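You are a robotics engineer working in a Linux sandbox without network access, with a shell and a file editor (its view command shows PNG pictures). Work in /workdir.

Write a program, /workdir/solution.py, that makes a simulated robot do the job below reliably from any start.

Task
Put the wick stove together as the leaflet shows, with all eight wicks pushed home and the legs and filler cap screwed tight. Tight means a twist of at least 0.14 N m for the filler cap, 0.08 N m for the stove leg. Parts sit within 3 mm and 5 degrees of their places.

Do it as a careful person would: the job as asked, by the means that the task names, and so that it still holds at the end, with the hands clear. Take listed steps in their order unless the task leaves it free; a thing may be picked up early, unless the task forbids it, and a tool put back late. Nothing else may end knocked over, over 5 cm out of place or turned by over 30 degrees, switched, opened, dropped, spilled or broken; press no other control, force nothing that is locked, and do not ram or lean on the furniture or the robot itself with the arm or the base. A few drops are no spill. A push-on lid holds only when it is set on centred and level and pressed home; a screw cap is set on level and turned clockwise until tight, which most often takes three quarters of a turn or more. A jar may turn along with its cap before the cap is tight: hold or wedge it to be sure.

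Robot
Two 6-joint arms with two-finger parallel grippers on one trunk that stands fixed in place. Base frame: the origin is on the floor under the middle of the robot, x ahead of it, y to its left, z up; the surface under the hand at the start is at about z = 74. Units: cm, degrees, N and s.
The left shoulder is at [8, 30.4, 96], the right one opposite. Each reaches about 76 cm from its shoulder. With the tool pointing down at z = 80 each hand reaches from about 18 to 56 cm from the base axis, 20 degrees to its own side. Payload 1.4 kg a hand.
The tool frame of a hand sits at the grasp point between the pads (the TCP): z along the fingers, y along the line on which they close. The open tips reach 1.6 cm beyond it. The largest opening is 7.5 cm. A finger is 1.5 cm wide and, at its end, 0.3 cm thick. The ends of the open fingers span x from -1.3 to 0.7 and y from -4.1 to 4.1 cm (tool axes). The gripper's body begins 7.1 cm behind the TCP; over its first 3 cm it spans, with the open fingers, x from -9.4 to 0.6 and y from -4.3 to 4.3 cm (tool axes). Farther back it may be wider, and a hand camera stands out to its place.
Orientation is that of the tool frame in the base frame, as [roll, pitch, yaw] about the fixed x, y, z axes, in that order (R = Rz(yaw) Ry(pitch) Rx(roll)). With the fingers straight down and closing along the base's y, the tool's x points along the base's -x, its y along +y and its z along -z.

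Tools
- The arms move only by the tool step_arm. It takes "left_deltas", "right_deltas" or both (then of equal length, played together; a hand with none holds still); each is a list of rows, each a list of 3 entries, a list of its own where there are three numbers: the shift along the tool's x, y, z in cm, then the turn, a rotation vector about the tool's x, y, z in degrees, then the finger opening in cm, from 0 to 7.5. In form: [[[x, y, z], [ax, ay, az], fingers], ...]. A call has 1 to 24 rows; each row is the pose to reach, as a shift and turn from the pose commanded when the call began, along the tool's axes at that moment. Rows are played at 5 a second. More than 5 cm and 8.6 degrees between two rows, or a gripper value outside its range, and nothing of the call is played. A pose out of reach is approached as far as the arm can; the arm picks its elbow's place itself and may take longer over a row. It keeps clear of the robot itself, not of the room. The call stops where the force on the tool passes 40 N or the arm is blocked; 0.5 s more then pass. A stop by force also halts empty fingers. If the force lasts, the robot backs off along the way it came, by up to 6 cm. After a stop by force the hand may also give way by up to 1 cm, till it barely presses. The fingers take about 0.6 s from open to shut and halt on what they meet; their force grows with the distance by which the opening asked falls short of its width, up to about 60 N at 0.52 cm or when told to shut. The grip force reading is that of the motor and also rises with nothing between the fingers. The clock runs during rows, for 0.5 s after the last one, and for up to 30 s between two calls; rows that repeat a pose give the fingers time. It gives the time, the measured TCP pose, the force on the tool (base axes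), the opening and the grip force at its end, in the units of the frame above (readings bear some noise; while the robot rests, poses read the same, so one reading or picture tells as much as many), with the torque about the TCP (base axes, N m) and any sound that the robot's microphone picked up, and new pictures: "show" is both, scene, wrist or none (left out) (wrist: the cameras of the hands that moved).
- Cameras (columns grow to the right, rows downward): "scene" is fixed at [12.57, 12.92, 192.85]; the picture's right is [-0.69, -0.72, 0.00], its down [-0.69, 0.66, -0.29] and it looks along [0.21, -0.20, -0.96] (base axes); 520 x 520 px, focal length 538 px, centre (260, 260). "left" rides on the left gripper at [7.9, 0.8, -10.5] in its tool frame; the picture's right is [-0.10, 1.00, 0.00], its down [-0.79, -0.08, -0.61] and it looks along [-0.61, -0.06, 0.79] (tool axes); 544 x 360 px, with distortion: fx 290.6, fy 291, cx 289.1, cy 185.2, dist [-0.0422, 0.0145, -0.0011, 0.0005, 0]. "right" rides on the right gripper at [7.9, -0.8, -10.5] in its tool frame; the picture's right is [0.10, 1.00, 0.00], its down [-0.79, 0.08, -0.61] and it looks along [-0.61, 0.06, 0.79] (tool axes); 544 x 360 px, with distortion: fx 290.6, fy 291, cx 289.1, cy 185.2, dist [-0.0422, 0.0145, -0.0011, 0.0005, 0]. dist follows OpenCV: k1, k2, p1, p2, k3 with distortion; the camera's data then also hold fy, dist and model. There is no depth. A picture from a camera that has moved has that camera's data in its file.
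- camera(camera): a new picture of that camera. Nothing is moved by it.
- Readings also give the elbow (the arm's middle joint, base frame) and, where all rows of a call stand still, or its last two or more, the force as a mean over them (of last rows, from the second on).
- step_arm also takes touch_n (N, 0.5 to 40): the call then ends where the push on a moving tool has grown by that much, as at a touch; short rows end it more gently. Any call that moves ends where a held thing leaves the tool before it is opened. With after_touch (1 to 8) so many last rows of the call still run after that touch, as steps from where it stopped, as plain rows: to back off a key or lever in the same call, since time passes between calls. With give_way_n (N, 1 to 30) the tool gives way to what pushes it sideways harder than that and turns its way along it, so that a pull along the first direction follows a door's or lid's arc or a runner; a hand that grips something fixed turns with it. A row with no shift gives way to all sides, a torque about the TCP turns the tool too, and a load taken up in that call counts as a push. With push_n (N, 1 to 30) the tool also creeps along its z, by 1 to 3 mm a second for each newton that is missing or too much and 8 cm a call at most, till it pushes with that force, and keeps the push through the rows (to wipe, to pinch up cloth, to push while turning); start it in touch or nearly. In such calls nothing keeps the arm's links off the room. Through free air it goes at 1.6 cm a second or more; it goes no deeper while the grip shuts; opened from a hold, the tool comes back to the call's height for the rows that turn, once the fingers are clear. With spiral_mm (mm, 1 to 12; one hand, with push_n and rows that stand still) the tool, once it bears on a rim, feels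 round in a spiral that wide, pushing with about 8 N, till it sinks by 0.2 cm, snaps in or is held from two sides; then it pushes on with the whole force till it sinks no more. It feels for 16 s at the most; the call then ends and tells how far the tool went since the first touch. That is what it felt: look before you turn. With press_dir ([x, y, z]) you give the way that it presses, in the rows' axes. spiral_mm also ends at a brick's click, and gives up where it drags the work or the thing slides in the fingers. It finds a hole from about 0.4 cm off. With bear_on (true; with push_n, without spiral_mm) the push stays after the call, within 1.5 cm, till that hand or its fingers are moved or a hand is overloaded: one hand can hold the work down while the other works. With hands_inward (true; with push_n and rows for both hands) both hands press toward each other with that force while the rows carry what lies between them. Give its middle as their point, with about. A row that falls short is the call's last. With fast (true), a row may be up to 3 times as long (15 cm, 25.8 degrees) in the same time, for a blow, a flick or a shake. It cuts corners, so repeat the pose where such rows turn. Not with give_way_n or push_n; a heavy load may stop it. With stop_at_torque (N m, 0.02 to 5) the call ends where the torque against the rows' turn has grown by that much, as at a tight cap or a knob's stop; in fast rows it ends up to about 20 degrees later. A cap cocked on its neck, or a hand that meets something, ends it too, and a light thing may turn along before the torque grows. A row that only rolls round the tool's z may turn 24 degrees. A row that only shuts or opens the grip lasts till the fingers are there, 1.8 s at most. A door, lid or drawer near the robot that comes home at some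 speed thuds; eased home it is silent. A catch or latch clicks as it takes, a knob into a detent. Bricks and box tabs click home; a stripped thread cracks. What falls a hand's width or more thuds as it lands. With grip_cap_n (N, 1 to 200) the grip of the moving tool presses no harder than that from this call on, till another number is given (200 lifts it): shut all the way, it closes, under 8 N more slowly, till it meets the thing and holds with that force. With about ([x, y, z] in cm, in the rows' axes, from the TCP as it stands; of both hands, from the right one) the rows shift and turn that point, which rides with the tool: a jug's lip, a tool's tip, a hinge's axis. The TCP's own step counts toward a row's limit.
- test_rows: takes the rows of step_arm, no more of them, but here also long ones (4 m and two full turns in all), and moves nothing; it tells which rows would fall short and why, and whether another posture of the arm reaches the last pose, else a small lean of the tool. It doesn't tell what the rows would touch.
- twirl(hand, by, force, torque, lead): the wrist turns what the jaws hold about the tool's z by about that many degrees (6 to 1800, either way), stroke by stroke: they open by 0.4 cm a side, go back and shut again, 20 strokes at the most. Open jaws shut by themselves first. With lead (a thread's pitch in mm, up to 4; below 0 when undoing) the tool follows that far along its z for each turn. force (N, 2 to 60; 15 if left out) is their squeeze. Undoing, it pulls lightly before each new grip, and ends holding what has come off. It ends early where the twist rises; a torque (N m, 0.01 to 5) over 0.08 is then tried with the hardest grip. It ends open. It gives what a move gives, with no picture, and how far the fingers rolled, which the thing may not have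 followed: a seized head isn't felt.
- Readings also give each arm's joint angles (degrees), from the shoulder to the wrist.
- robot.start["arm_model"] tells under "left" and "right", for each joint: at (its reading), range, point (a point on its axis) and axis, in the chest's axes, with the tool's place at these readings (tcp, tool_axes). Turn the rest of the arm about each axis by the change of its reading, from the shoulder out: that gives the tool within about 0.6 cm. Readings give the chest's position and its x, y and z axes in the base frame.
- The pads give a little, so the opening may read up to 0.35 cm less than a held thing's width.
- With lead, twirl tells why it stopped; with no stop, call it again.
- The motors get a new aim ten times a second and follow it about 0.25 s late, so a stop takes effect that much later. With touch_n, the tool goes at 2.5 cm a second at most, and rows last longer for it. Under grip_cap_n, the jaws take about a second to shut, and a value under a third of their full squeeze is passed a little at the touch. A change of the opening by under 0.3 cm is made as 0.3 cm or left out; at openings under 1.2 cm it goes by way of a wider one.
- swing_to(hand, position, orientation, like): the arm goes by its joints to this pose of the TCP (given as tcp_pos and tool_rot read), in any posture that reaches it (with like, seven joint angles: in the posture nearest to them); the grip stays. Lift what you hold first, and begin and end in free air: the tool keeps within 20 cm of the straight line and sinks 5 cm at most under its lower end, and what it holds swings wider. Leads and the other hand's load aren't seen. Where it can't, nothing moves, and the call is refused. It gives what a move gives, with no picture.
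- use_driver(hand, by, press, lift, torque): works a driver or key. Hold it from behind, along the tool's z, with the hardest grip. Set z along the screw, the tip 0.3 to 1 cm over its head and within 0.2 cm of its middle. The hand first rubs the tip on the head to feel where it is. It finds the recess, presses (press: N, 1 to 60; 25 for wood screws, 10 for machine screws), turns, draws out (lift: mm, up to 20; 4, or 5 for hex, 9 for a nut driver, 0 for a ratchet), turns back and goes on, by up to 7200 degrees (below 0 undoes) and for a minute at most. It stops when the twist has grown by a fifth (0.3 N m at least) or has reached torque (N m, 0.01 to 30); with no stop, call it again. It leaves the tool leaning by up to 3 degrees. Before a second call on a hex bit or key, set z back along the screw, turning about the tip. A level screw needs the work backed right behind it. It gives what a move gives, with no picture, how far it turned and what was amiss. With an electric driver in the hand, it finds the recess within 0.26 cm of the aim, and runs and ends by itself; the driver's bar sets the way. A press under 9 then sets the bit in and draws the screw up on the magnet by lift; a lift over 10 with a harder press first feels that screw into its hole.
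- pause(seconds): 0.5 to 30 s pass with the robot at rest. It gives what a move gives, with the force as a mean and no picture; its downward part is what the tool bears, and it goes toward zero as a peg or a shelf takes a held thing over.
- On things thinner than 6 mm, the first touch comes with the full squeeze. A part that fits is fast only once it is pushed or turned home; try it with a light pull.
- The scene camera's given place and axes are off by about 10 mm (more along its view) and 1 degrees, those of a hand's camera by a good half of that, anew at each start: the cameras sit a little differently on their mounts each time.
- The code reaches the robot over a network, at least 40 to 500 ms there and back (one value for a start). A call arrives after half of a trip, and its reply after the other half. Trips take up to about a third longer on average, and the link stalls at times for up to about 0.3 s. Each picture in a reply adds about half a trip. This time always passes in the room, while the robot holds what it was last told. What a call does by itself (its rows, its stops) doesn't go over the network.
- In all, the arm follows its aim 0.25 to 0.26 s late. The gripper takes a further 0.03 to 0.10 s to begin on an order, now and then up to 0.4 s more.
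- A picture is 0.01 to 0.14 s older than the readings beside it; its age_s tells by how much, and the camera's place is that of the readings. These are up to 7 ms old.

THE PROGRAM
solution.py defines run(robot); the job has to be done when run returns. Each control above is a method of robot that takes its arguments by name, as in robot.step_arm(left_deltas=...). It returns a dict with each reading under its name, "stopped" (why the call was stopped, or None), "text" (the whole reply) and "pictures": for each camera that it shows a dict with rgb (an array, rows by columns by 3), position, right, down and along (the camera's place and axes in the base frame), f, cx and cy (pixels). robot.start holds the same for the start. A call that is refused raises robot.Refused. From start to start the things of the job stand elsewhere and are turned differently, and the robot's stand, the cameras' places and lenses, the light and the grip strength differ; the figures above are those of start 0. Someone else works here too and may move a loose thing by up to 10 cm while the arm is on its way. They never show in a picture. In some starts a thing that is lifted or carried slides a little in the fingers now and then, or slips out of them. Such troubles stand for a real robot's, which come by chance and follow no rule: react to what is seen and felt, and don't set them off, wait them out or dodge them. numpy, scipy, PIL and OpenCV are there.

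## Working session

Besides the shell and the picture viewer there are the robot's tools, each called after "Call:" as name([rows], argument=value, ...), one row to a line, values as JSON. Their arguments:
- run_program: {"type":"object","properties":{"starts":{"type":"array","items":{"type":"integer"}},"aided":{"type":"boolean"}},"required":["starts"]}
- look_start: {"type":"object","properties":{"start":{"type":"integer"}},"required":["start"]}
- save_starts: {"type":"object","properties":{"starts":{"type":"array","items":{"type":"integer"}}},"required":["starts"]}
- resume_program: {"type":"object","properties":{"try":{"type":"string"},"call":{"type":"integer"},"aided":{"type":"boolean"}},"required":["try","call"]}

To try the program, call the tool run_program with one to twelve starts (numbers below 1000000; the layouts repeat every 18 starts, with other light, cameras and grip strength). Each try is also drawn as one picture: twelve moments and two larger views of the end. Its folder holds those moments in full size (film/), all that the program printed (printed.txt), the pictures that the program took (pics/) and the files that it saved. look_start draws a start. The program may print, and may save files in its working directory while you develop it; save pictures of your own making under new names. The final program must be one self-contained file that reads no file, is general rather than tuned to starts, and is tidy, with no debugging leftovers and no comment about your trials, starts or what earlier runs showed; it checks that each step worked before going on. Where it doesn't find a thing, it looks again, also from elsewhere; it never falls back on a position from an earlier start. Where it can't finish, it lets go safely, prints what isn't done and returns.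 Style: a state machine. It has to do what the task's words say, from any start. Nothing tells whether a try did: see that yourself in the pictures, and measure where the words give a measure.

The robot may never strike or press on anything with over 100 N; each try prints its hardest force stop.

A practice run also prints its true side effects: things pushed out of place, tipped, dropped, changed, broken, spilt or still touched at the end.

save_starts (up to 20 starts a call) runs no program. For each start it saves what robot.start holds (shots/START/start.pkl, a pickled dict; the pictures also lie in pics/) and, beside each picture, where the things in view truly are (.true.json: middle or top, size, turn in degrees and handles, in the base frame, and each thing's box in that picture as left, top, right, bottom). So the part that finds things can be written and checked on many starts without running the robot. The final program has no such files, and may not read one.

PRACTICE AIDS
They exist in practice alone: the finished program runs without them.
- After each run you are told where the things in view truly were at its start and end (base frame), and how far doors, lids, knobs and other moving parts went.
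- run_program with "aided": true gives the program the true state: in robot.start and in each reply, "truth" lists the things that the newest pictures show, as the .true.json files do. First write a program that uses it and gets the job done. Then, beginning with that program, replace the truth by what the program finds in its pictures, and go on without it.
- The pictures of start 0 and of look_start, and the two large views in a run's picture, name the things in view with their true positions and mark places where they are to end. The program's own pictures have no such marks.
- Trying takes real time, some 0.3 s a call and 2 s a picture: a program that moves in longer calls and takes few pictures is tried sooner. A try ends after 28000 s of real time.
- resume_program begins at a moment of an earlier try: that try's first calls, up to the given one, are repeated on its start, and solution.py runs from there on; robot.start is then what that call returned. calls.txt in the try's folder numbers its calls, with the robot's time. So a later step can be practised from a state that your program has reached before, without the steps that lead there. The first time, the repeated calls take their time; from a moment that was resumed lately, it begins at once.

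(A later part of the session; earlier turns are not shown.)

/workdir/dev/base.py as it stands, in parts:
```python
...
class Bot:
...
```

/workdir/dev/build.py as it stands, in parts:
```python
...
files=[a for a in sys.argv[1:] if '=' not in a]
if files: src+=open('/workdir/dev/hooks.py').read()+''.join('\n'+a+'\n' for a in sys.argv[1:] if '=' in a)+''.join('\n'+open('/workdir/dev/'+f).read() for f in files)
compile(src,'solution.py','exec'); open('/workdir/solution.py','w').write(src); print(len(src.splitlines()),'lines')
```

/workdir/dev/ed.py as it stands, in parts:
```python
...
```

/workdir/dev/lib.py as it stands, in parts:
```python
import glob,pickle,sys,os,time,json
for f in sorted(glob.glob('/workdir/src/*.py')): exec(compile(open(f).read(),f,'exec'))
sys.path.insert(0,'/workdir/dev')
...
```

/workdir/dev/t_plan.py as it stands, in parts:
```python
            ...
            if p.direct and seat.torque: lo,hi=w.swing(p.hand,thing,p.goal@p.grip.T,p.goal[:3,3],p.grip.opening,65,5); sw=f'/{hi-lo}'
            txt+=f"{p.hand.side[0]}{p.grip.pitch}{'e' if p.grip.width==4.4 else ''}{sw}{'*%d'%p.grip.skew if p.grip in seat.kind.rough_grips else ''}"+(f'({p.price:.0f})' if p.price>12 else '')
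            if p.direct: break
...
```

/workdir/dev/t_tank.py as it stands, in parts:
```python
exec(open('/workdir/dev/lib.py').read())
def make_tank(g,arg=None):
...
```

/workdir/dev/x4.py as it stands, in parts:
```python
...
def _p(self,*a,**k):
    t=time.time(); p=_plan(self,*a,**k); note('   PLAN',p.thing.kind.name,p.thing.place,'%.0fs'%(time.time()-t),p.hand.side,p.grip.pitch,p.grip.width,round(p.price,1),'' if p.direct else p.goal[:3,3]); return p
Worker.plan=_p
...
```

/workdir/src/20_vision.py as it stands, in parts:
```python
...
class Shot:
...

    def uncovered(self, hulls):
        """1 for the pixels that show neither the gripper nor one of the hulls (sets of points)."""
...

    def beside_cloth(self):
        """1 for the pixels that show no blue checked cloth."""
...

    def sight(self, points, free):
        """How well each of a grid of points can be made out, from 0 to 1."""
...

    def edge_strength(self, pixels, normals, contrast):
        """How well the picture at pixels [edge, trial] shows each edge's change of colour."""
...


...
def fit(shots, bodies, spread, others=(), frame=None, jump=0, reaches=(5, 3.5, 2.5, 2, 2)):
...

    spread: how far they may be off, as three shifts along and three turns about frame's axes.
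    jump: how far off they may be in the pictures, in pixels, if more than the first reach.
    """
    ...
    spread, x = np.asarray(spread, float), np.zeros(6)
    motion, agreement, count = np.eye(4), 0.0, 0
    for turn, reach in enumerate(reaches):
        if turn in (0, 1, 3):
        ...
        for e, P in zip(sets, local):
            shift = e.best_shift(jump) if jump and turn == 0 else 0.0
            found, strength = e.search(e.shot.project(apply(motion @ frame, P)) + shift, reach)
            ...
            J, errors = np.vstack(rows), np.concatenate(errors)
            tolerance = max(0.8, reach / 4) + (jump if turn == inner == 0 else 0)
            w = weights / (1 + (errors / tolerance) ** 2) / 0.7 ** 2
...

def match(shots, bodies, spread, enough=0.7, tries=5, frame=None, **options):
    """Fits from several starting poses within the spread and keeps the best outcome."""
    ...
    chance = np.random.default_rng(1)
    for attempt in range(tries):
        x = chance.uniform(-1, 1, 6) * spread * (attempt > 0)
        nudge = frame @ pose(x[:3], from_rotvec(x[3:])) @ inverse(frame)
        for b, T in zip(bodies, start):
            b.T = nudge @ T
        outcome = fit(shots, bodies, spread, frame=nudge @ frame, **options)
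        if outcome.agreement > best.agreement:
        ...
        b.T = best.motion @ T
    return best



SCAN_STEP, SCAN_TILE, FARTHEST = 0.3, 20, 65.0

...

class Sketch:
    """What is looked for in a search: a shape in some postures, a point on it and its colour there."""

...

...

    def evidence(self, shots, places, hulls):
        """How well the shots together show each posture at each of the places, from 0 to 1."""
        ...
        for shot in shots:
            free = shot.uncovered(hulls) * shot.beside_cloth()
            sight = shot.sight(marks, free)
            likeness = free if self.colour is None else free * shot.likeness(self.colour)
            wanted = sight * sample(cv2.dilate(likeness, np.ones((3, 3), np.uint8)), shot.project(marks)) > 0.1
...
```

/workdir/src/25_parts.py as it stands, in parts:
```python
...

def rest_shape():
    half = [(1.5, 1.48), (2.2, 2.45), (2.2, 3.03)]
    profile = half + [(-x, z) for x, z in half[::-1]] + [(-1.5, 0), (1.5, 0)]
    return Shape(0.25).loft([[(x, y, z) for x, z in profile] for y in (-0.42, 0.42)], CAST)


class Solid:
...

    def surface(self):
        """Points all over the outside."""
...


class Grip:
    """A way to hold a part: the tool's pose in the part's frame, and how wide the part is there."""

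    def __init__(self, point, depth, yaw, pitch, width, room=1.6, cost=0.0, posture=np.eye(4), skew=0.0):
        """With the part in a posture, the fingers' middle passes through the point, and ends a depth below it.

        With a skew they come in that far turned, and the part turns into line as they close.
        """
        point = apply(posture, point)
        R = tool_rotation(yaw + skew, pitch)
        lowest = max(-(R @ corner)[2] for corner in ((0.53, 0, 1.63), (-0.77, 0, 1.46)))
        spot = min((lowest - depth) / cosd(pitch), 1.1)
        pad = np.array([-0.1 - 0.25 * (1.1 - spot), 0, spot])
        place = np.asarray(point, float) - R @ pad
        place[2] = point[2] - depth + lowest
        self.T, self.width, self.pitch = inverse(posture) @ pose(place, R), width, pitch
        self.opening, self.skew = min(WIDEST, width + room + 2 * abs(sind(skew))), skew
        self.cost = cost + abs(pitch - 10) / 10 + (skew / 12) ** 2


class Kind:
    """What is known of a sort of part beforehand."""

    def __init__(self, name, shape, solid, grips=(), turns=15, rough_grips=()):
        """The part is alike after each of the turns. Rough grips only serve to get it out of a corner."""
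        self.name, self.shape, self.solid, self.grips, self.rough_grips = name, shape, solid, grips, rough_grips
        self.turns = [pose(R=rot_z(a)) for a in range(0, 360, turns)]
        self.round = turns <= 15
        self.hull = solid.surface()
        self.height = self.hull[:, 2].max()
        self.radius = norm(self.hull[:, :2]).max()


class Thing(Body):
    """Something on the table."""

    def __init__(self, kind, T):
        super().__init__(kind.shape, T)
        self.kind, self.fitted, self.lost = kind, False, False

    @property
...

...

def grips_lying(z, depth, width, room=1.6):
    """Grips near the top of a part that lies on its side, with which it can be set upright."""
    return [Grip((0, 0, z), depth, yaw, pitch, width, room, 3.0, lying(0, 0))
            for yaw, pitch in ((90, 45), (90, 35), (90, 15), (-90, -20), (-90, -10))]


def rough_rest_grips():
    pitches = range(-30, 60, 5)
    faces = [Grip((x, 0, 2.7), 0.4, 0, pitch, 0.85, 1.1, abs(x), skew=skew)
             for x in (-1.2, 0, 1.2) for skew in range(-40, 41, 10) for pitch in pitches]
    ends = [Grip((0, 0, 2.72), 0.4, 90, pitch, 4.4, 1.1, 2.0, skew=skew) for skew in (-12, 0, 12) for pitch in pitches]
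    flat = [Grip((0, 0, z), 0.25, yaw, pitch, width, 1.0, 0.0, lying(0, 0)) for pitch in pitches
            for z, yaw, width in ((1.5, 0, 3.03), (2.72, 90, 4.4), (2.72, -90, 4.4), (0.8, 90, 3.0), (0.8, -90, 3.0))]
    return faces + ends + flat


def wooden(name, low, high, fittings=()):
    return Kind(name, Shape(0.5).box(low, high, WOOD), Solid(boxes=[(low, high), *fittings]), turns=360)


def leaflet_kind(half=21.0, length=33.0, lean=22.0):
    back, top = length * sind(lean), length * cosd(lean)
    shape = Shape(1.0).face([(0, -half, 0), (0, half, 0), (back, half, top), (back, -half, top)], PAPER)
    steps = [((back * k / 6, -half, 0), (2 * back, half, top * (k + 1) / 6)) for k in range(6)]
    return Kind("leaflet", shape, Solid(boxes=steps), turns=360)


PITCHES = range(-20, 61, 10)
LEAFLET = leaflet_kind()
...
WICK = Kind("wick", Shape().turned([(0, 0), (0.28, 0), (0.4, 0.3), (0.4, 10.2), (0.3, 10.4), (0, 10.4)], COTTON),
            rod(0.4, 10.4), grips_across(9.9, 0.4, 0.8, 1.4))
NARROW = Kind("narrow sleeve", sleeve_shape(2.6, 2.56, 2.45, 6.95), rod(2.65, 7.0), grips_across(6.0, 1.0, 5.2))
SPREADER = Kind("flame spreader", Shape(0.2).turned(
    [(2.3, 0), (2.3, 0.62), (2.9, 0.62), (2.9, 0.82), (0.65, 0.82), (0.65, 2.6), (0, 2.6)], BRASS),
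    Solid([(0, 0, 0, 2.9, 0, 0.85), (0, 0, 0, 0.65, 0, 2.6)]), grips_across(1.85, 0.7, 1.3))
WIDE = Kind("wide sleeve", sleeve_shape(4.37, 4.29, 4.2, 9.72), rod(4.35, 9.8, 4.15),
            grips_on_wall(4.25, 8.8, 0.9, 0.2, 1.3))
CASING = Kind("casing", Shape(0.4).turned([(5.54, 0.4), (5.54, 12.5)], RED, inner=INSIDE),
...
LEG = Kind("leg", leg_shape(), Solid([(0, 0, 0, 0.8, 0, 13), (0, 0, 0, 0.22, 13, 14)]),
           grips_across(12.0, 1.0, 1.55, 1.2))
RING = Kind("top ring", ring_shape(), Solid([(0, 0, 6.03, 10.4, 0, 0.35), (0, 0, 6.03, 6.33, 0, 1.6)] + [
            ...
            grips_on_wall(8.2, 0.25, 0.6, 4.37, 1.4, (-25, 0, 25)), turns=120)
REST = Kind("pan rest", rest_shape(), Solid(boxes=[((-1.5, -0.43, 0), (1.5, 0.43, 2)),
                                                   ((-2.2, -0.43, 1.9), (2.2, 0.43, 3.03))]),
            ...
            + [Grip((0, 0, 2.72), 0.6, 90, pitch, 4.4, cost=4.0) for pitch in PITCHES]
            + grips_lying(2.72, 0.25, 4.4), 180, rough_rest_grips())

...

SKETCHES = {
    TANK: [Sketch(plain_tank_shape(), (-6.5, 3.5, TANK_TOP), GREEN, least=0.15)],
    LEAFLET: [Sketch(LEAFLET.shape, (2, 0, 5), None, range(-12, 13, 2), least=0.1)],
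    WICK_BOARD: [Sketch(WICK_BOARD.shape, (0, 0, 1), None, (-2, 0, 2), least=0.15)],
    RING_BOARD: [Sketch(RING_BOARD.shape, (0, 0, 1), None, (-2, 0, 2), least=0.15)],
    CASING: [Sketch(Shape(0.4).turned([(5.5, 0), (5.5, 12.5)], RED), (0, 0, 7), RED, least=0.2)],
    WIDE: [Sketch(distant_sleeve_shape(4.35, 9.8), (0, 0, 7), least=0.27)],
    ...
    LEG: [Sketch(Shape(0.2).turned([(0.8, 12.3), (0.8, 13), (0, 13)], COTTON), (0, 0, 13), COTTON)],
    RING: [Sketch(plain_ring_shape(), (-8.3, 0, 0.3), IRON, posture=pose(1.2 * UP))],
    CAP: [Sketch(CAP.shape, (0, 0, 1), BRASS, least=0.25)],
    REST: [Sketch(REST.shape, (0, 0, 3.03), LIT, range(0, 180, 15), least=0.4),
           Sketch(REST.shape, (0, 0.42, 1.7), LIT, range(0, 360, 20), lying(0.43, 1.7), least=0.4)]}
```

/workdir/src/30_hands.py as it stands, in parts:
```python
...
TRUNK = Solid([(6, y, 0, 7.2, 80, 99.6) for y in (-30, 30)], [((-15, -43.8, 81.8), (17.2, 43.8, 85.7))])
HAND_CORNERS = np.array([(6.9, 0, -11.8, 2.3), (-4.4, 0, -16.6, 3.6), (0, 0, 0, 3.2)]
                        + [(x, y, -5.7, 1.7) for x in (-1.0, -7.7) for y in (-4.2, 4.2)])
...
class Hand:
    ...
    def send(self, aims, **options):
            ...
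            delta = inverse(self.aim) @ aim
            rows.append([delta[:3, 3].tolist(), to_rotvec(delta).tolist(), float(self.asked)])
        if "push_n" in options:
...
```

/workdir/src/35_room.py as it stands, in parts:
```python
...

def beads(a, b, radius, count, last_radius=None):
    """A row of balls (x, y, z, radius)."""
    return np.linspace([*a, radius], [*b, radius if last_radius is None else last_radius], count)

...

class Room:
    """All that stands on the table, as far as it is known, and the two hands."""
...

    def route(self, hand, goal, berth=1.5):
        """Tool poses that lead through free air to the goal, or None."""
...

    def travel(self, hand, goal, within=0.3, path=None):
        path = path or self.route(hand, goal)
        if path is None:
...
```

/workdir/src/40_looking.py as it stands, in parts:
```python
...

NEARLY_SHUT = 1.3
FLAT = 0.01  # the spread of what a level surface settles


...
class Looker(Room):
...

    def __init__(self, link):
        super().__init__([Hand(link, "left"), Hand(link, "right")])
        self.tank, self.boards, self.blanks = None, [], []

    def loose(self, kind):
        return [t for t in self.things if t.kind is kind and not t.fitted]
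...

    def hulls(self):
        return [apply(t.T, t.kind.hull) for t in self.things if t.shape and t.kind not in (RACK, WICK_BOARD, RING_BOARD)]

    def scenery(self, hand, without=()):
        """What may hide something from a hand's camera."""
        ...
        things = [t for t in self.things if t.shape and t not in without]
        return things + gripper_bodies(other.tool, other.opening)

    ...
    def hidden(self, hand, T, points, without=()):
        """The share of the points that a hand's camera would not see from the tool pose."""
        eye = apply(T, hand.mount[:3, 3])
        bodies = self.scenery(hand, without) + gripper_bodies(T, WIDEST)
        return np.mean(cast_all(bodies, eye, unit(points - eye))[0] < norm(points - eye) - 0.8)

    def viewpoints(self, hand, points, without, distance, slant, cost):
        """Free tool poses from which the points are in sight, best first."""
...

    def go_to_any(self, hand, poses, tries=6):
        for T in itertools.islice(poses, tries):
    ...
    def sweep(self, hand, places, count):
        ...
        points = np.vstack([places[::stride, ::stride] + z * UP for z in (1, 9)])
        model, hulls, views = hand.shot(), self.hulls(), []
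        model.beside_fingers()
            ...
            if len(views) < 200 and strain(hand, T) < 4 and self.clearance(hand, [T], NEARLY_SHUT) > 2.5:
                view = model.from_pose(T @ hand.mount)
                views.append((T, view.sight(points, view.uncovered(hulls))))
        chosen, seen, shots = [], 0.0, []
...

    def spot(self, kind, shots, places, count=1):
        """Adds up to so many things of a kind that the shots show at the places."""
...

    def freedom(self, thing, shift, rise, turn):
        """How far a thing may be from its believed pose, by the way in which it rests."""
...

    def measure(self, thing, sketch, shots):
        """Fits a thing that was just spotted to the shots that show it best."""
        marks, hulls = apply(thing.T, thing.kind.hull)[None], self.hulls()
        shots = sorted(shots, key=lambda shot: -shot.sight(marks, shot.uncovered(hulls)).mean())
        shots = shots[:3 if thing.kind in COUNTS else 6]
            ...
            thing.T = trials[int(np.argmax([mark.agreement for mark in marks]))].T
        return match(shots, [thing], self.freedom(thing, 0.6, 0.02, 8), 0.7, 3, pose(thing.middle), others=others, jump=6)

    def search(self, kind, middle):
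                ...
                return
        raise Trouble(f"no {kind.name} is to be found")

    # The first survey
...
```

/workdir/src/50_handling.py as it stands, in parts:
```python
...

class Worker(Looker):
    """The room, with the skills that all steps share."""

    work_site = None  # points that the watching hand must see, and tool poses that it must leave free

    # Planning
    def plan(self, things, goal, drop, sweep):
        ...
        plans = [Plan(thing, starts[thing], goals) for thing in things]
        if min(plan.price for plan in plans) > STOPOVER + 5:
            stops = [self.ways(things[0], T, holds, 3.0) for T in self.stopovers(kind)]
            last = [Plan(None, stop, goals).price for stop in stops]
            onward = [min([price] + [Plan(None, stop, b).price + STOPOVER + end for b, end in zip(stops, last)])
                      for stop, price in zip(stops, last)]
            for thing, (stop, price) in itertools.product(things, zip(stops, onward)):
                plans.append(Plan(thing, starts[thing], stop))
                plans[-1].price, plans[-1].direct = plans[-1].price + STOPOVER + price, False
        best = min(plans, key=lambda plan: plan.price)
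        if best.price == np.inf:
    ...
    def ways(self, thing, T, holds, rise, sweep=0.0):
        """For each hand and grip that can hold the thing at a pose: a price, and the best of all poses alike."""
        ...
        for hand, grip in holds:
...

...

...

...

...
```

View /tmp/a.png

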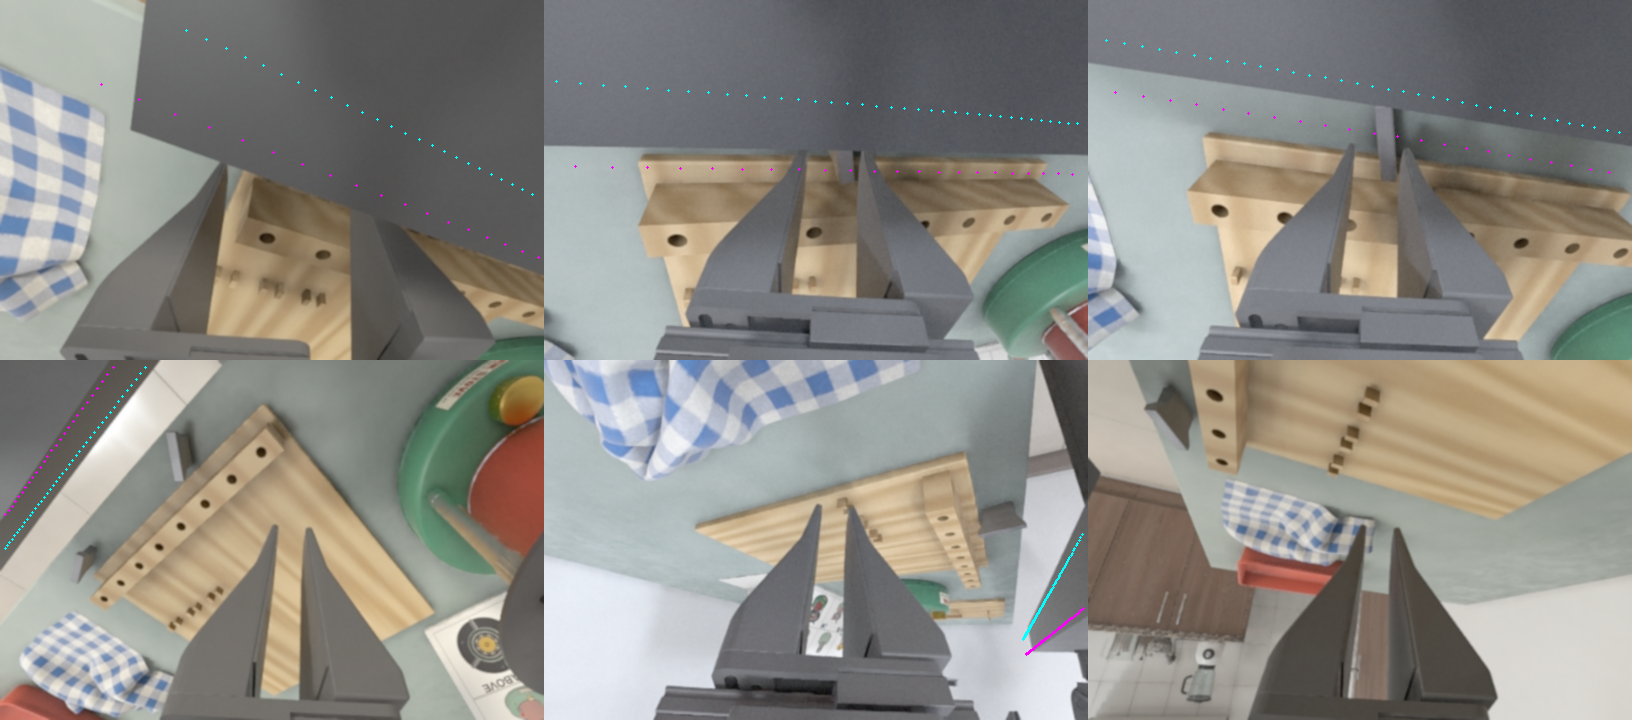

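```bash
cd /workdir && python3 - <<'E'
exec(open('dev/ed.py').read())
# ---- vision
between('20_vision.py','    def uncovered(self, hulls):','    def beside_cloth','')
between('20_vision.py','    def sight(self, points, free):','    def edge_strength','')
sub('20_vision.py','''    jump: how far off they may be in the pictures, in pixels, if more than the first reach.''','''    jump: how far off they may be in all or each of the pictures, in pixels, if more than the first reach.''')
sub('20_vision.py','''    motion, agreement, count = np.eye(4), 0.0, 0
''','''    jumps = dict(zip(shots, np.broadcast_to(jump, len(shots))))
    motion, agreement, count = np.eye(4), 0.0, 0
''')
sub('20_vision.py','e.best_shift(jump) if jump and turn == 0 else 0.0','e.best_shift(jumps[e.shot]) if jumps[e.shot] and turn == 0 else 0.0')
sub('20_vision.py','(jump if turn == inner == 0 else 0)','(np.max(jump) if turn == inner == 0 else 0)')
sub('20_vision.py','tries=5, frame=None, **options):','tries=5, frame=None, jump=0, **options):')
sub('20_vision.py','''    for attempt in range(tries):
        x = chance.uniform(-1, 1, 6) * spread * (attempt > 0)
''','''    for scatter, leap in [(0, 1), (0, 0.3)] + [(1, 1)] * (tries - 1):
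        x = chance.uniform(-1, 1, 6) * spread * scatter
''')
sub('20_vision.py','frame=nudge @ frame, **options)','frame=nudge @ frame, jump=np.multiply(jump, leap), **options)')
sub('20_vision.py','''    return best



SCAN_STEP''','''    return best


SCAN_STEP''')
sub('20_vision.py','''class Sketch:
''','''class Cover:
    """What hides places from a camera: all within the outlines of some things, and what lies behind others."""

    def __init__(self, outlined, blocks):
        self.hulls, self.blocks = [apply(thing.T, thing.kind.hull) for thing in outlined], blocks

    def free(self, shot):
        """1 for the pixels that show neither the gripper nor one of the outlined things."""
        free = shot.beside_fingers().copy()
        for points in self.hulls:
            points = points[apply(inverse(shot.T), points)[:, 2] > 2]
            if len(points) > 2:
                corners = cv2.convexHull(np.clip(shot.project(points), -3000, 3000).astype(np.int32))
                cv2.fillConvexPoly(free, corners, 0)
                cv2.polylines(free, [corners], True, 0, 5)
        return free

    def sight(self, shot, points, free=None):
        """How well each of a grid of points can be made out, from 0 to 1."""
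        free = self.free(shot) if free is None else free
        pixels, distance = shot.project(points), norm(points - shot.eye)
        clear = (sample(free, pixels) > 0.5) & shot.shows(pixels, 10) & (distance < FARTHEST)
        for block in self.blocks:
            back = inverse(block.T)
            clear[clear] = ~block.kind.solid.hides(apply(back, shot.eye), apply(back, points[clear]))
        return clear * np.minimum(1, 32 / distance) ** 2


class Sketch:
''')
sub('20_vision.py','def evidence(self, shots, places, hulls):','def evidence(self, shots, places, cover):')
sub('20_vision.py','''            free = shot.uncovered(hulls) * shot.beside_cloth()
            sight = shot.sight(marks, free)
''','''            free = cover.free(shot) * shot.beside_cloth()
            sight = cover.sight(shot, marks, free)
''')
# ---- parts
sub('25_parts.py','def rest_shape():','def rest_shape(material):')
sub('25_parts.py','for y in (-0.42, 0.42)], CAST)','for y in (-0.43, 0.43)], material)')
sub('25_parts.py','''    def surface(self):''','''    def hides(self, eye, P):
        """Whether one of the boxes stands between an eye and each of the points."""
        shares = (self.boxes[:, :, None] - eye) / (P - eye + 1e-9)
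        near, far = shares.min(1).max(-1), shares.max(1).min(-1)
        return ((0 < near) & (near < np.minimum(far, 0.98))).any(0)

    def surface(self):''')
between('25_parts.py','class Grip:','class Thing(Body):','''class Grip:
    """A way to hold a part: the tool's pose in the part's frame, and how wide the part is there."""

    def __init__(self, point, depth, yaw, pitch, width, room=1.6, cost=0.0, posture=np.eye(4), skew=0.0, roll=0.0):
        """With the part in a posture, the fingers' middle passes through the point, and ends a depth below it.

        With a skew or roll they come in that far turned, and the part turns into line as they close.
        """
        point, R = apply(posture, point), tool_rotation(yaw, pitch)
        lowest = max(-(R @ corner)[2] for corner in ((0.53, 0, 1.63), (-0.77, 0, 1.46)))
        spot = min((lowest - depth) / cosd(pitch), 1.1)
        place = point - R @ (-0.1 - 0.25 * (1.1 - spot), 0, spot)
        place[2] = point[2] - depth + lowest
        askew = about(point, rot_z(yaw + skew) @ rot_x(roll) @ rot_z(-yaw))
        self.T, self.hold = inverse(posture) @ askew @ pose(place, R), inverse(pose(place, R)) @ posture
        self.width, self.opening = width, min(WIDEST, width + room + 2 * abs(sind(skew)) + abs(sind(roll)))
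        self.cost = cost + abs(pitch - 10) / 10 + (skew / 12) ** 2 + (roll / 10) ** 2


class Kind:
    """What is known of a sort of part beforehand."""

    def __init__(self, name, shape, solid, grips=(), turns=15, rough_grips=(), reversible=False, guises=()):
        """The part is alike after each of the turns and, if reversible, upside down.

        Rough grips only serve to get it out of a corner. In other light it may look like one of its guises.
        """
        self.name, self.shape, self.solid, self.grips, self.rough_grips = name, shape, solid, grips, rough_grips
        self.turns, self.reversible = [pose(R=rot_z(a)) for a in range(0, 360, turns)], reversible
        self.round, self.guises = turns <= 15, [shape, *guises]
        self.hull = solid.surface()
        self.height = self.hull[:, 2].max()
        self.radius = norm(self.hull[:, :2]).max()
        self.lying = lying(self.radius if self.round else self.hull[:, 1].max(), self.height / 2)

    def alike(self, T):
        """All poses that cannot be told from the given one."""
        ends = (0, 180) if self.reversible and tilt(T) > 45 else (0,)
        return [T @ about(self.height / 2 * UP, rot_y(a)) @ turn for a in ends for turn in self.turns]


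''')
between('25_parts.py','def grips_lying(','def wooden(','''def grips_lying(z, depth, width, room=1.6):
    """Grips near the top of a part that lies on its side, with which it can be set upright."""
    return [Grip((0, 0, z), depth, yaw, pitch, width, room, 3.0, lying(0, 0))
            for yaw, pitches in ((90, (45, 35, 15)), (-90, (-40, -30, -20, -10))) for pitch in pitches]


def rough_grips_lying(heights, depth, width):
    return [Grip((0, 0, z), depth, yaw, pitch, width, 1.2, 0.0, lying(0, 0), skew)
            for z in heights for yaw in (-90, 90) for pitch in ROUGH_PITCHES for skew in (-25, 0, 25)]


def rough_rest_grips():
    faces = [Grip((x, 0, 2.7 - abs(roll) / 75), 0.4, 0, pitch, 0.85, 1.1, abs(x), skew=skew, roll=roll)
             for x, roll in ((-1.4, 0), (0, 0), (1.4, 0), (0, -15), (0, 15), (0, -30), (0, 30))
             for skew in range(-50, 51, 10) for pitch in ROUGH_PITCHES]
    ends = [Grip((0, 0, 2.72), 0.4, 90, pitch, 4.4, 1.1, 2.0, skew=skew)
            for skew in (-12, 0, 12) for pitch in ROUGH_PITCHES]
    flat = [Grip((0, 0, z), 0.25, yaw, pitch, width, 1.0, 0.0, lying(0, 0), skew)
            for z, yaw, width in ((1.5, 0, 3.03), (1.5, 180, 3.03), (2.72, 90, 4.4), (2.72, -90, 4.4),
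                                  (0.8, 90, 3.0), (0.8, -90, 3.0))
            for skew in (-20, -10, 0, 10, 20) for pitch in ROUGH_PITCHES]
    return faces + ends + flat


''')
sub('25_parts.py','PITCHES = range(-20, 61, 10)','PITCHES, ROUGH_PITCHES = range(-20, 61, 10), range(-30, 60, 5)')
sub('25_parts.py','rest_shape(), Solid','rest_shape(IRON), Solid')
sub('25_parts.py','180, rough_rest_grips())','180, rough_rest_grips(), guises=[rest_shape(CAST)])')
sub('25_parts.py','[Sketch(REST.shape, (0, 0, 3.03)','[Sketch(REST.guises[1], (0, 0, 3.03)')
sub('25_parts.py','Sketch(REST.shape, (0, 0.42, 1.7), LIT, range(0, 360, 20), lying(0.43, 1.7), least=0.4)','Sketch(REST.guises[1], (0, 0.43, 1.5), LIT, range(0, 360, 20), REST.lying, least=0.4)')
# ---- hands
sub('30_hands.py','''HAND_CORNERS =''','''BEAM = Thing(Kind("beam", Shape().box(*TRUNK.boxes[0], FINGER), TRUNK), pose((0.3, 0, 0.3)))
HAND_CORNERS =''')
# ---- looking
between('40_looking.py','    def hulls(self):','    def scenery','''    def cover(self):
        blocks = [t for t in self.things if t.kind in (RACK, WICK_BOARD, RING_BOARD)]
        return Cover([t for t in self.things if t.shape and t not in blocks], blocks + [BEAM])

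''')
sub('40_looking.py','return things + gripper_bodies(other.tool, other.opening)','return things + gripper_bodies(other.tool, other.opening) + [BEAM]')
between('40_looking.py','        eye = apply(T, hand.mount[:3, 3])\n        bodies','    def viewpoints','''        eye, ahead = apply(T, hand.mount[:3, 3]), apply(inverse(T @ hand.mount), points)
        bodies = self.scenery(hand, without) + gripper_bodies(T, hand.asked)
        behind = cast_all(bodies, eye, unit(points - eye))[0] < norm(points - eye) - 0.8
        return np.mean(behind | (np.abs(ahead[:, :2]) > ahead[:, 2:] * FIELD).any(1))

''')
sub('40_looking.py','NEARLY_SHUT = 1.3\n','NEARLY_SHUT = 1.3\nFIELD = (0.85, 0.58)  # half the width and height of a picture, in focal lengths\n')
sub('40_looking.py','model, hulls, views = hand.shot(), self.hulls(), []','model, cover, views = hand.shot(), self.cover(), []')
sub('40_looking.py','''                view = model.from_pose(T @ hand.mount)
                views.append((T, view.sight(points, view.uncovered(hulls))))''','''                views.append((T, cover.sight(model.from_pose(T @ hand.mount), points)))''')
between('40_looking.py','    def spot(self','    def freedom','''    def peaks(self, kind, sketch, shots, places):
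        """The poses at which the shots show a sketch, each with the margin by which they do."""
        scores = sketch.evidence(shots, places, self.cover()) - sketch.least
        best = scores.max(0)
        for other, place in self.blanks:
            best[(norm((places - place)[..., :2]) < 2) & (other is kind)] -= 0.1
        while best.max() > 0:
            index = np.unravel_index(best.argmax(), best.shape)
            yield best[index], sketch, shifted(sketch.postures[scores[:, index[0], index[1]].argmax()], places[index])
            best[norm((places - places[index])[..., :2]) < 2.4] = 0

    def spot(self, kind, shots, places, count=1):
        """Adds up to so many things of a kind that the shots show at the places."""
        peaks, found = [], []
        for sketch in SKETCHES[kind]:
            if sum(margin > 0.12 for margin, _, _ in peaks) < count:
                peaks += self.peaks(kind, sketch, shots, places)
        for _, sketch, T in sorted(peaks, key=lambda peak: -peak[0]):
            thing, rivals = Thing(kind, T), [t for t in self.things if t.kind in COUNTS or t is self.tank]
            if len(found) < count and all(norm(thing.middle - t.middle) > 2 + kind.radius for t in found) and (
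                    kind not in COUNTS or self.distance(thing.middle[None] + UP, rivals)[0] > 0.3):
                self.measure(thing, sketch, shots)
                self.things.append(thing)
                found.append(thing)
        return found

''')
sub('40_looking.py','''        marks, hulls = apply(thing.T, thing.kind.hull)[None], self.hulls()
        shots = sorted(shots, key=lambda shot: -shot.sight(marks, shot.uncovered(hulls)).mean())''','''        marks, cover = apply(thing.T, thing.kind.hull)[None], self.cover()
        shots = sorted(shots, key=lambda shot: -cover.sight(shot, marks).mean())''')
E
grep -n "hulls" src/*.py dev/hooks.py | cut -c1-140
```

```text
src/20_vision.py:426:        self.hulls, self.blocks = [apply(thing.T, thing.kind.hull) for thing in outlined], blocks
src/20_vision.py:431:        for points in self.hulls:
dev/hooks.py:47:def _ev(self, shots, places, hulls):
dev/hooks.py:48:    t = time.time(); E = _evidence(self, shots, places, hulls); best = E.max(0); out = []
```

```bash
cd /workdir && python3 - <<'E'
exec(open('dev/ed.py').read())
between('40_looking.py','    def freedom(self','    def measure(self','''    def laid_flat(self, thing):
        """The pose of a thing if it did not lean."""
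        lean = wrap(tilt(thing.T), 90)
        if abs(lean) < 3:
            return thing.T
        T = about(thing.middle, from_rotvec(lean * unit(np.cross(thing.T[:3, 2], UP)))) @ thing.T
        fall = apply(T, thing.kind.hull)[:, 2].min() - self.level(thing.middle)
        return raised(T, -fall * (fall < 1.1))

    def pin_down(self, thing, shots, rise, turn, others, jump):
        """Fits a thing to the shots, as resting flat or, if that agrees much better, as leaning."""
        spin = FLAT if thing.kind.round and tilt(thing.T) < 45 else turn
        stances = [(self.laid_flat(thing), (0.6, 0.6, rise, 0.3, 0.3, spin), 0.0),
                   (thing.T, (0.6, 0.6, 0.5, 10, 10, spin), 0.15)][:1 + (thing.kind in COUNTS)]
        best, pivot = 0.0, pose(thing.middle)
        for (T, spread, handicap), shape in itertools.product(stances, thing.kind.guises):
            body = Body(shape, T)
            outcome = match(shots, [body], spread, 0.7, 3, pivot, jump, others=others)
            if outcome.good(best + handicap):
                best, thing.T = outcome.agreement - handicap, body.T
            if best > 0.7:
                break
        return best

''')
sub('40_looking.py','''        return match(shots, [thing], self.freedom(thing, 0.6, 0.02, 8), 0.7, 3, pose(thing.middle), others=others, jump=6)''','''        self.pin_down(thing, shots, 0.02, 8, others, 6)''')
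sub('40_looking.py','''                return
        raise Trouble(f"no {kind.name} is to be found")''','''                return
        self.blanks = []
        raise Trouble(f"no {kind.name} is to be found")''')
sub('40_looking.py','''    def go_to_any(self''','''    def vantage(self, hand, thing, T, change):
        """A free tool pose from which a thing is in sight, as like T as may be after some change from 0 to 1."""
        points = apply(thing.T, thing.kind.hull)
        points = points[np.argsort(norm(points - T[:3, 3]))[:12]]
        for share in np.linspace(change, 1, 400):
            x = share * self.chance.uniform(-1, 1, 6) * (12, 12, 12, 25, 25, 70)
            V = pose(T[:3, 3] + x[:3], from_rotvec(x[3:]) @ T[:3, :3])
            if (strain(hand, V) < np.inf and self.hidden(hand, V, points, [thing]) < 0.3
                    and (share == 0 or self.clearance(hand, [V], hand.asked) > 1)):
                return V
        return T

    def go_to_any(self''')
between('50_handling.py','    def grasp(self, plan):','    def take(self','''    def locate(self, plan):
        """Looks at the thing from just above, or else from near there, till its pose is sure."""
        thing, hand, grip = plan.thing, plan.hand, plan.grip
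        thing.T, hand.asked, misses = plan.start, grip.opening, 0
        self.make_way(hand, [thing.T @ grip.T])
        for _ in range(4):
            self.move(hand, self.vantage(hand, thing, approach(thing.kind, grip, thing.T)[0], 0.4 * misses))
            before = thing.T
            if self.pin_down(thing, [hand.shot()], 0.15, 4, self.scenery(hand, [thing]), 22) < 0.42:
                thing.T, misses = before, misses + 1
            elif np.dot(gap(before @ grip.T, thing.T @ grip.T), (1, 0.15)) < 0.7:
                return
            if misses == 2:
                thing.lost = True
                self.blanks.append((thing.kind, thing.middle))
                raise Trouble(f"the {thing.kind.name} is not where it was")

    def grasp(self, plan):
        thing, hand, grip = plan.thing, plan.hand, plan.grip
        self.locate(plan)
        above, _, tool = approach(thing.kind, grip, thing.T)
        if hand.joints_for(tool)[1] < -1 or self.clearance(hand, [tool], grip.opening, [thing], other_arm=False) < -0.4:
            raise Trouble(f"the {thing.kind.name} cannot be gripped that way")
        if gap(hand.tool, above)[0] > 1.5:
            hand.asked += 1.2 * (self.clearance(hand, [tool], grip.opening + 1.2, [thing]) > 0.2)
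            self.move(hand, above)
        hand.glide([between(above, tool, 0.15), tool], 1.0, 0.15)
        width = hand.grip(0)
        if not max(0.05, grip.width - 0.45) < width < grip.width + grip.slack + 0.45:
            thing.lost = True
            raise Trouble(f"the fingers missed the {thing.kind.name}")
        thing.T = tool @ grip.hold
        hand.load, hand.hold, hand.held_width = thing, inverse(hand.tool) @ thing.T, width
        hand.hold[1, 3] = grip.hold[1, 3]

''')
sub('50_handling.py','''class Worker(Looker):''','''def approach(kind, grip, T):
    """Three tool poses on the way in to a grip: from above, or from the open end for a wall."""
    if tilt(T) < 45 or grip.width < 0.5:
        way = (kind.height - grip.T[2, 3] + 2.9) * T[:3, 2]
    else:
        way = (kind.lying[2, 3] + 2.6) * UP
    return [shifted(T @ grip.T, share * way) for share in (1, 0.5, 0)]


class Worker(Looker):''')
sub('25_parts.py','''        self.width, self.opening = width, min(WIDEST, width + room + 2 * abs(sind(skew)) + abs(sind(roll)))
''','''        self.width, self.slack = width, 2 * abs(sind(skew)) + abs(sind(roll))
        self.opening = min(WIDEST, width + self.slack + room)
''')
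sub('50_handling.py','[T @ turn for turn in thing.kind.turns]','thing.kind.alike(T)')
sub('50_handling.py','''        tools = [raised(T @ grip.T, height) for height in (0, rise / 2, rise)]
        price = max(strain(hand, tool) for tool in tools)
''','''        tools = [raised(T @ grip.T, height) for height in (0, rise / 2, rise)]
        if tilt(T) > 45 and grip.width < 0.5:
            tools += approach(thing.kind, grip, T)[:2]
        elif tilt(T) > 45 and abs(tools[0][2, 1]) > 0.2 and thing.kind.round:
            return np.inf
        price = max(strain(hand, tool) for tool in tools) + 8 * self.shunned.count((hand, grip))
''')
sub('50_handling.py','''    work_site = None  # points that the watching hand must see, and tool poses that it must leave free
''','''    def __init__(self, link):
        super().__init__(link)
        self.work_site = None  # points that the watching hand must see, and tool poses that it must leave free
        self.shunned = []  # hands and grips that have failed
''')
between('50_handling.py','    def stopovers(self','    def swing(self','''    def stopovers(self, kind):
        """Poses in which a part may be put down for a new grip, each with its price."""
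        spots = self.free_spots(kind.radius, 5) if kind is not WICK else []
        stands = [(spot, STOPOVER) for spot in spots]
        if kind is REST:
            stands += [(apply(self.tank.T, polar(8.7, a + b, RING_FOOT + 0.33)), 1.5 * STOPOVER)
                       for a in (0, 120, 240) for b in (-28, 28)]
        stops = [(pose(spot, rot_z(a)), price) for spot, price in stands for a in range(0, 1 if kind.round else 180, 30)]
        if any(tilt(thing.T) > 45 for thing in self.loose(kind)) or kind is WICK:
            stops += [(pose(spot, rot_z(a)) @ kind.lying, 1.2 * STOPOVER) for spot in self.free_spots(kind.height / 2, 2)
                      for a in range(0, 180 if kind.reversible else 360, 45)]
        return stops

''')
between('50_handling.py','        if min(plan.price for plan in plans) > STOPOVER + 5:','        best = min(plans','''        if min(plan.price for plan in plans) > STOPOVER + 5:
            stops = [(self.ways(things[0], T, holds, 3.0), price) for T, price in self.stopovers(kind)]
            last = [price + Plan(None, stop, goals).price for stop, price in stops]
            for (stop, price), direct in zip(stops, last):
                onward = min([direct] + [price + Plan(None, stop, b).price + end for (b, _), end in zip(stops, last)])
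                for thing in things:
                    plans.append(Plan(thing, starts[thing], stop))
                    plans[-1].price, plans[-1].direct = plans[-1].price + onward, False
''')
sub('30_hands.py','float(self.asked)])','float(min(self.asked, WIDEST))])')
# lying parts
sub('25_parts.py','rod(0.4, 10.4), grips_across(9.9, 0.4, 0.8, 1.4))','''rod(0.4, 10.4), grips_across(9.9, 0.4, 0.8, 1.4) + grips_lying(9.6, 0.25, 0.8, 1.4),
            rough_grips=rough_grips_lying((2, 5.2), 0.25, 0.8), reversible=True)''')
sub('25_parts.py','rod(2.65, 7.0), grips_across(6.0, 1.0, 5.2))','''rod(2.65, 7.0),
              grips_across(6.0, 1.0, 5.2) + grips_lying(5.6, 0.7, 5.2),
              rough_grips=rough_grips_lying((3.5,), 0.7, 5.2), reversible=True)''')
sub('25_parts.py','grips_on_wall(4.25, 8.8, 0.9, 0.2, 1.3))','grips_on_wall(4.25, 8.8, 0.9, 0.2, 1.3), reversible=True)')
sub('25_parts.py','grips_across(12.0, 1.0, 1.55, 1.2))','''grips_across(12.0, 1.0, 1.55, 1.2) + grips_lying(11.8, 0.5, 1.55, 1.2),
           rough_grips=rough_grips_lying((3, 7, 11.8), 0.5, 1.45))''')
between('25_parts.py','    CASING: [Sketch','    RING: [Sketch','''    CASING: [Sketch(PLAIN_CASING, (0, 0, 7), RED, least=0.2), on_its_side(CASING, PLAIN_CASING, RED, 10, 0.3)],
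    WIDE: [Sketch(distant_sleeve_shape(4.35, 9.8), (0, 0, 7), least=0.27),
           on_its_side(WIDE, distant_sleeve_shape(4.35, 9.8), None, 10, 0.3)],
    NARROW: [Sketch(distant_sleeve_shape(2.62, 7.0), (0, 0, 5), least=0.35),
             on_its_side(NARROW, distant_sleeve_shape(2.62, 7.0), None, 12, 0.4)],
    SPREADER: [Sketch(SPREADER.shape, (0, 0, 1), BRASS)],
    WICK: [on_its_side(WICK, WICK.shape, COTTON, 6, 0.35),
           Sketch(Shape().turned([(0.4, 3.8), (0.4, 10.3), (0, 10.4)], COTTON, creased=False), (0, 0, 9), COTTON)],
    LEG: [on_its_side(LEG, LEG.shape, None, 6, 0.35),
          Sketch(Shape(0.2).turned([(0.8, 12.3), (0.8, 13), (0, 13)], COTTON), (0, 0, 13), COTTON)],
''')
sub('25_parts.py','''

SKETCHES = {''','''

def on_its_side(kind, shape, colour, step, least):
    return Sketch(shape, kind.height / 2 * UP, colour, range(0, 180, step), kind.lying, least)


PLAIN_CASING = Shape(0.4).turned([(5.5, 0), (5.5, 12.5)], RED)
SKETCHES = {''')
E
python3 dev/build.py && time python3 -c "exec(open('solution.py').read())"; grep -n "no free way" -B6 runs/023_start1/log.txt | head -24 | cut -c1-150;  grep -n "no free way" -B5 runs/023_start7/log.txt | head -8 | cut -c1-150
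```

```text
2265 lines
1420-#948 t1600 r 6x 0.2cm 0d > 62.04,-0.86,78.73 F -1,0,-0 Mz -0.01 o 2.33  
1421-#949 t1602 r 6x 0.2cm 1d > 62.04,-0.70,78.97 F -1,-1,-1 Mz 0.0 o 2.33  
1422-#950 t1603 r 1x 0.0cm 0d > 62.02,-0.72,78.95 F -4,-2,1 Mz 0.01 o 0.79  
1423-#951 t1605 r 4x 3.1cm 0d > 61.82,-0.69,81.77 F 0,-1,-3 Mz 0.03 o 0.79  
1424--- stop_over pan rest 
1425-#952 t1610 l 20x 57.8cm 105d > 20.92,50.90,102.07 F -1,-1,-2 Mz -0.02 o 2.45  
1426:!! TROUBLE the right hand has no free way
1427--- recover pan rest (array([12.48, -7.38, -0.17]), 0)
1428--- stop_over pan rest 
1429:!! TROUBLE the right hand has no free way
1430--- recover pan rest (array([12.48, -7.38, -0.17]), 0)
1431--- stop_over pan rest 
1432:!! TROUBLE the right hand has no free way
1433--- recover pan rest (array([12.48, -7.38, -0.17]), 0)
1434--- stop_over pan rest 
1435:!! TROUBLE the right hand has no free way
1436--- recover pan rest (array([12.48, -7.38, -0.17]), 0)
1437--- stop_over pan rest 
1438:!! TROUBLE the right hand has no free way
1320-   fit367 pan rest [878] a=0.60 n=80 d=-0.32,-0.11,0.16 r=0.1,0.0,-0.4
1321-#879 t1571 l 4x 2.8cm 0d > 36.94,-2.29,76.03 F 0,-0,1 Mz 0.04 o 6.03  
1322-#880 t1573 l 1x 0.0cm 0d > 36.99,-2.25,76.04 F -2,2,1 Mz -0.01 o 4.29  
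1323-#881 t1574 l 4x 3.1cm 0d > 37.01,-2.26,78.90 F 0,-0,-3 Mz 0.01 o 4.29  
1324--- stop_over pan rest 
1325:!! TROUBLE the left hand has no free way
1326--- recover pan rest (array([12.61,  7.4 , -0.17]), 0)
1327--- stop_over pan rest 
real	0m0.678s
user	0m0.735s
sys	0m0.078s
```

```bash
cd /workdir && python3 - <<'E'
exec(open('dev/ed.py').read())
between('35_room.py','    def route(self','    def travel(self','''    def route(self, hand, goal, patience=0):
        """Tool poses that lead through free air to the goal, or None. With patience, narrow ways are tried too."""
        load = None if hand.load is None else apply(hand.hold, hand.load.kind.hull)
        opening, ends = max(hand.opening, hand.asked), [hand.tool, goal]
        tight = [self.clearance(hand, [T], opening, load=load) for T in ends]

        def free(stops, share=1.0):
            for q in joint_path(stops)[::2]:
                T = hand.pose_for(q)
                need = min([BERTH] + [c - 0.15 + 0.2 * gap(T, E)[0] for c, E in zip(tight, ends)])
                if self.clearance(hand, [T], opening, load=load) < min(need, share * need):
                    return False
            return True

        for vias in self.detours(hand, *ends):
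            stops, leeways = zip(*[hand.joints_for(T) for T in [ends[0], *vias, goal]])
            if min(leeways[1:-1], default=9) > 1 and free(stops):
                break
        else:
            stops = self.explore(stops[0], stops[-1], lambda a, b: free([a, b], 0.6), patience)
        return stops and [hand.pose_for(q) for q in joint_path(stops)[:-1]] + [goal]

    @staticmethod
    def detours(hand, start, goal):
        """Ways over the top, from the plainest on: each a list of poses to pass through."""
        def lifted(T, height, inward):
            for extra in range(0, 20, 3):
                back = polar(-inward - extra, bearing(hand.side, T[:3, 3]), max(0, height - T[2, 3]))
                if backward(hand.side, shifted(T, back))[1] > 6:
                    break
            return shifted(T, back)

        yield []
        lowest, highest = sorted([start[2, 3], goal[2, 3]])
        for inward in (0, 8):
            for height in np.arange(lowest + 3, max(highest, 108) + 4, 4):
                yield [lifted(start, height, inward), lifted(goal, height, inward)]

    def explore(self, start, goal, free, patience):
        """Grows trees of free moves from two sets of joint angles till they meet. Gives the way, or None."""
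        low = np.maximum(np.minimum(start, goal) - 35, JOINT_LOW + 5)
        high = np.minimum(np.maximum(start, goal) + 35, JOINT_HIGH - 5)
        trees = [[[start]], [[goal]]]

        def nearest(tree, q):
            return min(tree, key=lambda branch: norm((branch[-1] - q) * JOINT_WEIGHTS))

        for turn in range(patience):
            aim = self.chance.uniform(low, high)
            branch = nearest(trees[turn % 2], aim)
            q = branch[-1] + (aim - branch[-1]) * self.chance.uniform(0.1, 0.6)
            if free(branch[-1], q):
                trees[turn % 2].append(branch + [q])
                first, last = (nearest(tree, q) for tree in trees)
                if free(first[-1], last[-1]):
                    stops, ahead = [start], first[1:] + last[::-1]
                    while ahead:
                        k = next(k for k in reversed(range(len(ahead))) if k == 0 or free(stops[-1], ahead[k]))
                        stops, ahead = stops + [ahead[k]], ahead[k + 1:]
                    return stops
        return None

''')
sub('35_room.py','path = path or self.route(hand, goal)','path = path or self.route(hand, goal, 1200)')
sub('35_room.py','''class Room:''','''def joint_path(stops):
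    """Joint angles in small steps, straight from each of the stops to the next."""
    return [q for a, b in zip(stops, stops[1:])
            for q in np.linspace(a, b, 2 + int(np.abs((b - a) * JOINT_WEIGHTS).max()))]


class Room:''')
sub('35_room.py','''

def beads(''','''
BERTH = 1.5
JOINT_WEIGHTS = np.array([1, 1, 1, 0.6, 0.4, 0.3])  # roughly how many cm a degree moves the hand


def beads(''')
E
ls runs/023_start1/cp | sort -n | tail -4 | xargs; ls runs/023_start7/cp | sort -n | tail -4 | xargs
cat > /tmp/t4.py <<'E'
exec(open('/workdir/dev/cp.py').read())
for run,n in (('23_1',952),('23_7',881),('23_7',882)):
    try: w=world(run,n)
    except Exception as e: print(e); continue
    j=w.job; g=raised(j.goal@j.grip.T,2.5)
    for k in range(4):
        t=time.time(); p=w.route(j.hand,g,1200); print(run,p and (len(p),round(sum(gap(a,b)[0] for a,b in zip(p,p[1:]))),round(max(T[2,3] for T in p))),round(time.time()-t,1))
E
python3 /tmp/t4.py
```

```text
896.pkl 943.pkl 952.pkl 990.pkl
826.pkl 873.pkl 881.pkl 924.pkl
23_1 (75, 94, 119) 0.3
23_1 (50, 51, 105) 0.3
23_1 (53, 61, 111) 0.4
23_1 (52, 50, 104) 0.2
23_7 (106, 85, 106) 1.1
23_7 (69, 50, 104) 0.4
23_7 (119, 90, 103) 0.8
23_7 (76, 61, 107) 0.5
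[Errno 2] No such file or directory: '/workdir/runs/023_start7/cp/882.pkl'
```

```bash
cd /workdir && python3 - <<'E'
exec(open('dev/ed.py').read())
sub('35_room.py','''                if self.clearance(hand, [T], opening, load=load) < min(need, share * need):''','''                if T[2, 3] < floor or self.clearance(hand, [T], opening, load=load) < min(need, share * need):''')
sub('35_room.py','''for T in ends]

        def free''','''for T in ends]
        floor = min(TABLE + 12, *(T[2, 3] - 1 for T in ends))

        def free''')
sub('50_handling.py','guesses = [(usual, pivot, 3, 8), (3.5 * usual, pivot, 3, 28), (SLIDING, tool, 12, 28)]','guesses = [(usual, pivot, 3, (8, 0)), (3.5 * usual, pivot, 3, (28, 10)), (SLIDING, tool, 12, (28, 10))]')
sub('/workdir/dev/t_plan.py','''{p.hand.side[0]}{p.grip.pitch}{'e' if p.grip.width==4.4 else ''}{sw}{'*%d'%p.grip.skew if p.grip in seat.kind.rough_grips else ''}''','''{p.hand.side[0]}{p.grip.tag}{sw}''')
# dev-only: tag grips with their arguments
open('/workdir/dev/tag.py','w').write('''def tagged(src): return src.replace("        point, R = apply(posture, point), tool_rotation(yaw, pitch)\\n","        self.tag = f'{pitch}' + 'e' * (width == 4.4) + 'L' * int(posture[2, 2] < .5) + f's{skew}' * bool(skew) + f'r{roll}' * bool(roll); point, R = apply(posture, point), tool_rotation(yaw, pitch)\\n")\n''')
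sub('/workdir/dev/lib.py',"for f in sorted(glob.glob('/workdir/src/*.py')): exec(compile(open(f).read(),f,'exec'))","exec(open('/workdir/dev/tag.py').read())\nfor f in sorted(glob.glob('/workdir/src/*.py')): exec(compile(tagged(open(f).read()),f,'exec'))")
sub('/workdir/dev/build.py',"if files: src+=","exec(open('/workdir/dev/tag.py').read())\nif files: src=tagged(src)+")
sub('/workdir/dev/x4.py',"p.grip.pitch,p.grip.width","p.grip.tag,p.grip.width")
E
ls runs | head -3; (python3 dev/t_plan.py 10 12 > /tmp/o1 2>&1 &  python3 dev/t_plan.py 13 17 >/tmp/o2 2>&1; wait); cat /tmp/o1 /tmp/o2; python3 - <<'E'
exec(open('/workdir/dev/t_plan.py').read().split("if __name__")[0])
for s in (10,12,13,17):
    w=layout(s); print(s,[(t.kind.name[:9],t.middle[:2].round().astype(int).tolist())+((round(heading(t.T[:3,0])),round(tilt(t.T))) if t.kind is REST else ()) for t in w.things if t.kind not in (WICK,LEG)])
E
```

```text
002_start1
003_start0
004_start0
10 [40.  8.] cap:l-10/35(22) res:l20e res:NONE[17 15]t0 res:NONE[ 19 -32]t0 66s
12 [47.  1.] cap:l30/70 sle:NONE[44  2]t0 res:r20(26)>F>l-10eL res:r30e res:r55es-12(27)>T>r20 51s
13 [44. 14.] cap:l20/105 res:l20(14) res:r40e res:l35eLs-10(46)>Tl>r-30eL(14) 50s
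17 [49. 15.] cap:l20/105 res:l20e res:l30 res:r40eLs20(45)>Tl>r-30eL(15) 46s
10 [('tank', [40, 8]), ('board of ', [39, 36]), ('board of ', [39, -22]), ('leaflet', [60, 5]), ('rack', [25, -22]), ('casing', [36, -33]), ('wide slee', [51, -17]), ('flame spr', [34, -20]), ('top ring', [44, 36]), ('filler ca', [23, 22]), ('pan rest', [24, -2], 5, 0), ('pan rest', [17, 15], -1, 0), ('narrow sl', [30, -12]), ('pan rest', [19, -32], 71, 0)]
12 [('tank', [59, 1]), ('board of ', [58, 29]), ('board of ', [60, -27]), ('leaflet', [82, 7]), ('rack', [46, -27]), ('casing', [69, -31]), ('wide slee', [68, -18]), ('narrow sl', [44, 2]), ('flame spr', [55, -25]), ('top ring', [63, 29]), ('filler ca', [49, 46]), ('pan rest', [74, -41], 110, 0), ('pan rest', [53, -44], 53, 0), ('pan rest', [47, -47], 14, 0)]
13 [('tank', [44, 14]), ('board of ', [43, 41]), ('board of ', [43, -15]), ('leaflet', [65, 8]), ('rack', [29, -15]), ('wide slee', [48, -11]), ('narrow sl', [37, -2]), ('flame spr', [38, -13]), ('top ring', [47, 41]), ('filler ca', [36, 60]), ('pan rest', [25, -12], -61, 90), ('pan rest', [61, -23], 90, 0), ('pan rest', [25, -21], 83, 0), ('casing', [45, -28])]
17 [('tank', [49, 15]), ('board of ', [48, 42]), ('board of ', [50, -15]), ('leaflet', [70, 11]), ('rack', [36, -15]), ('casing', [63, -20]), ('wide slee', [58, -6]), ('narrow sl', [44, -4]), ('flame spr', [44, -13]), ('top ring', [53, 43]), ('filler ca', [41, 60]), ('pan rest', [39, -9], 78, 0), ('pan rest', [63, -31], 16, 90), ('pan rest', [30, 7], 39, 0)]
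```

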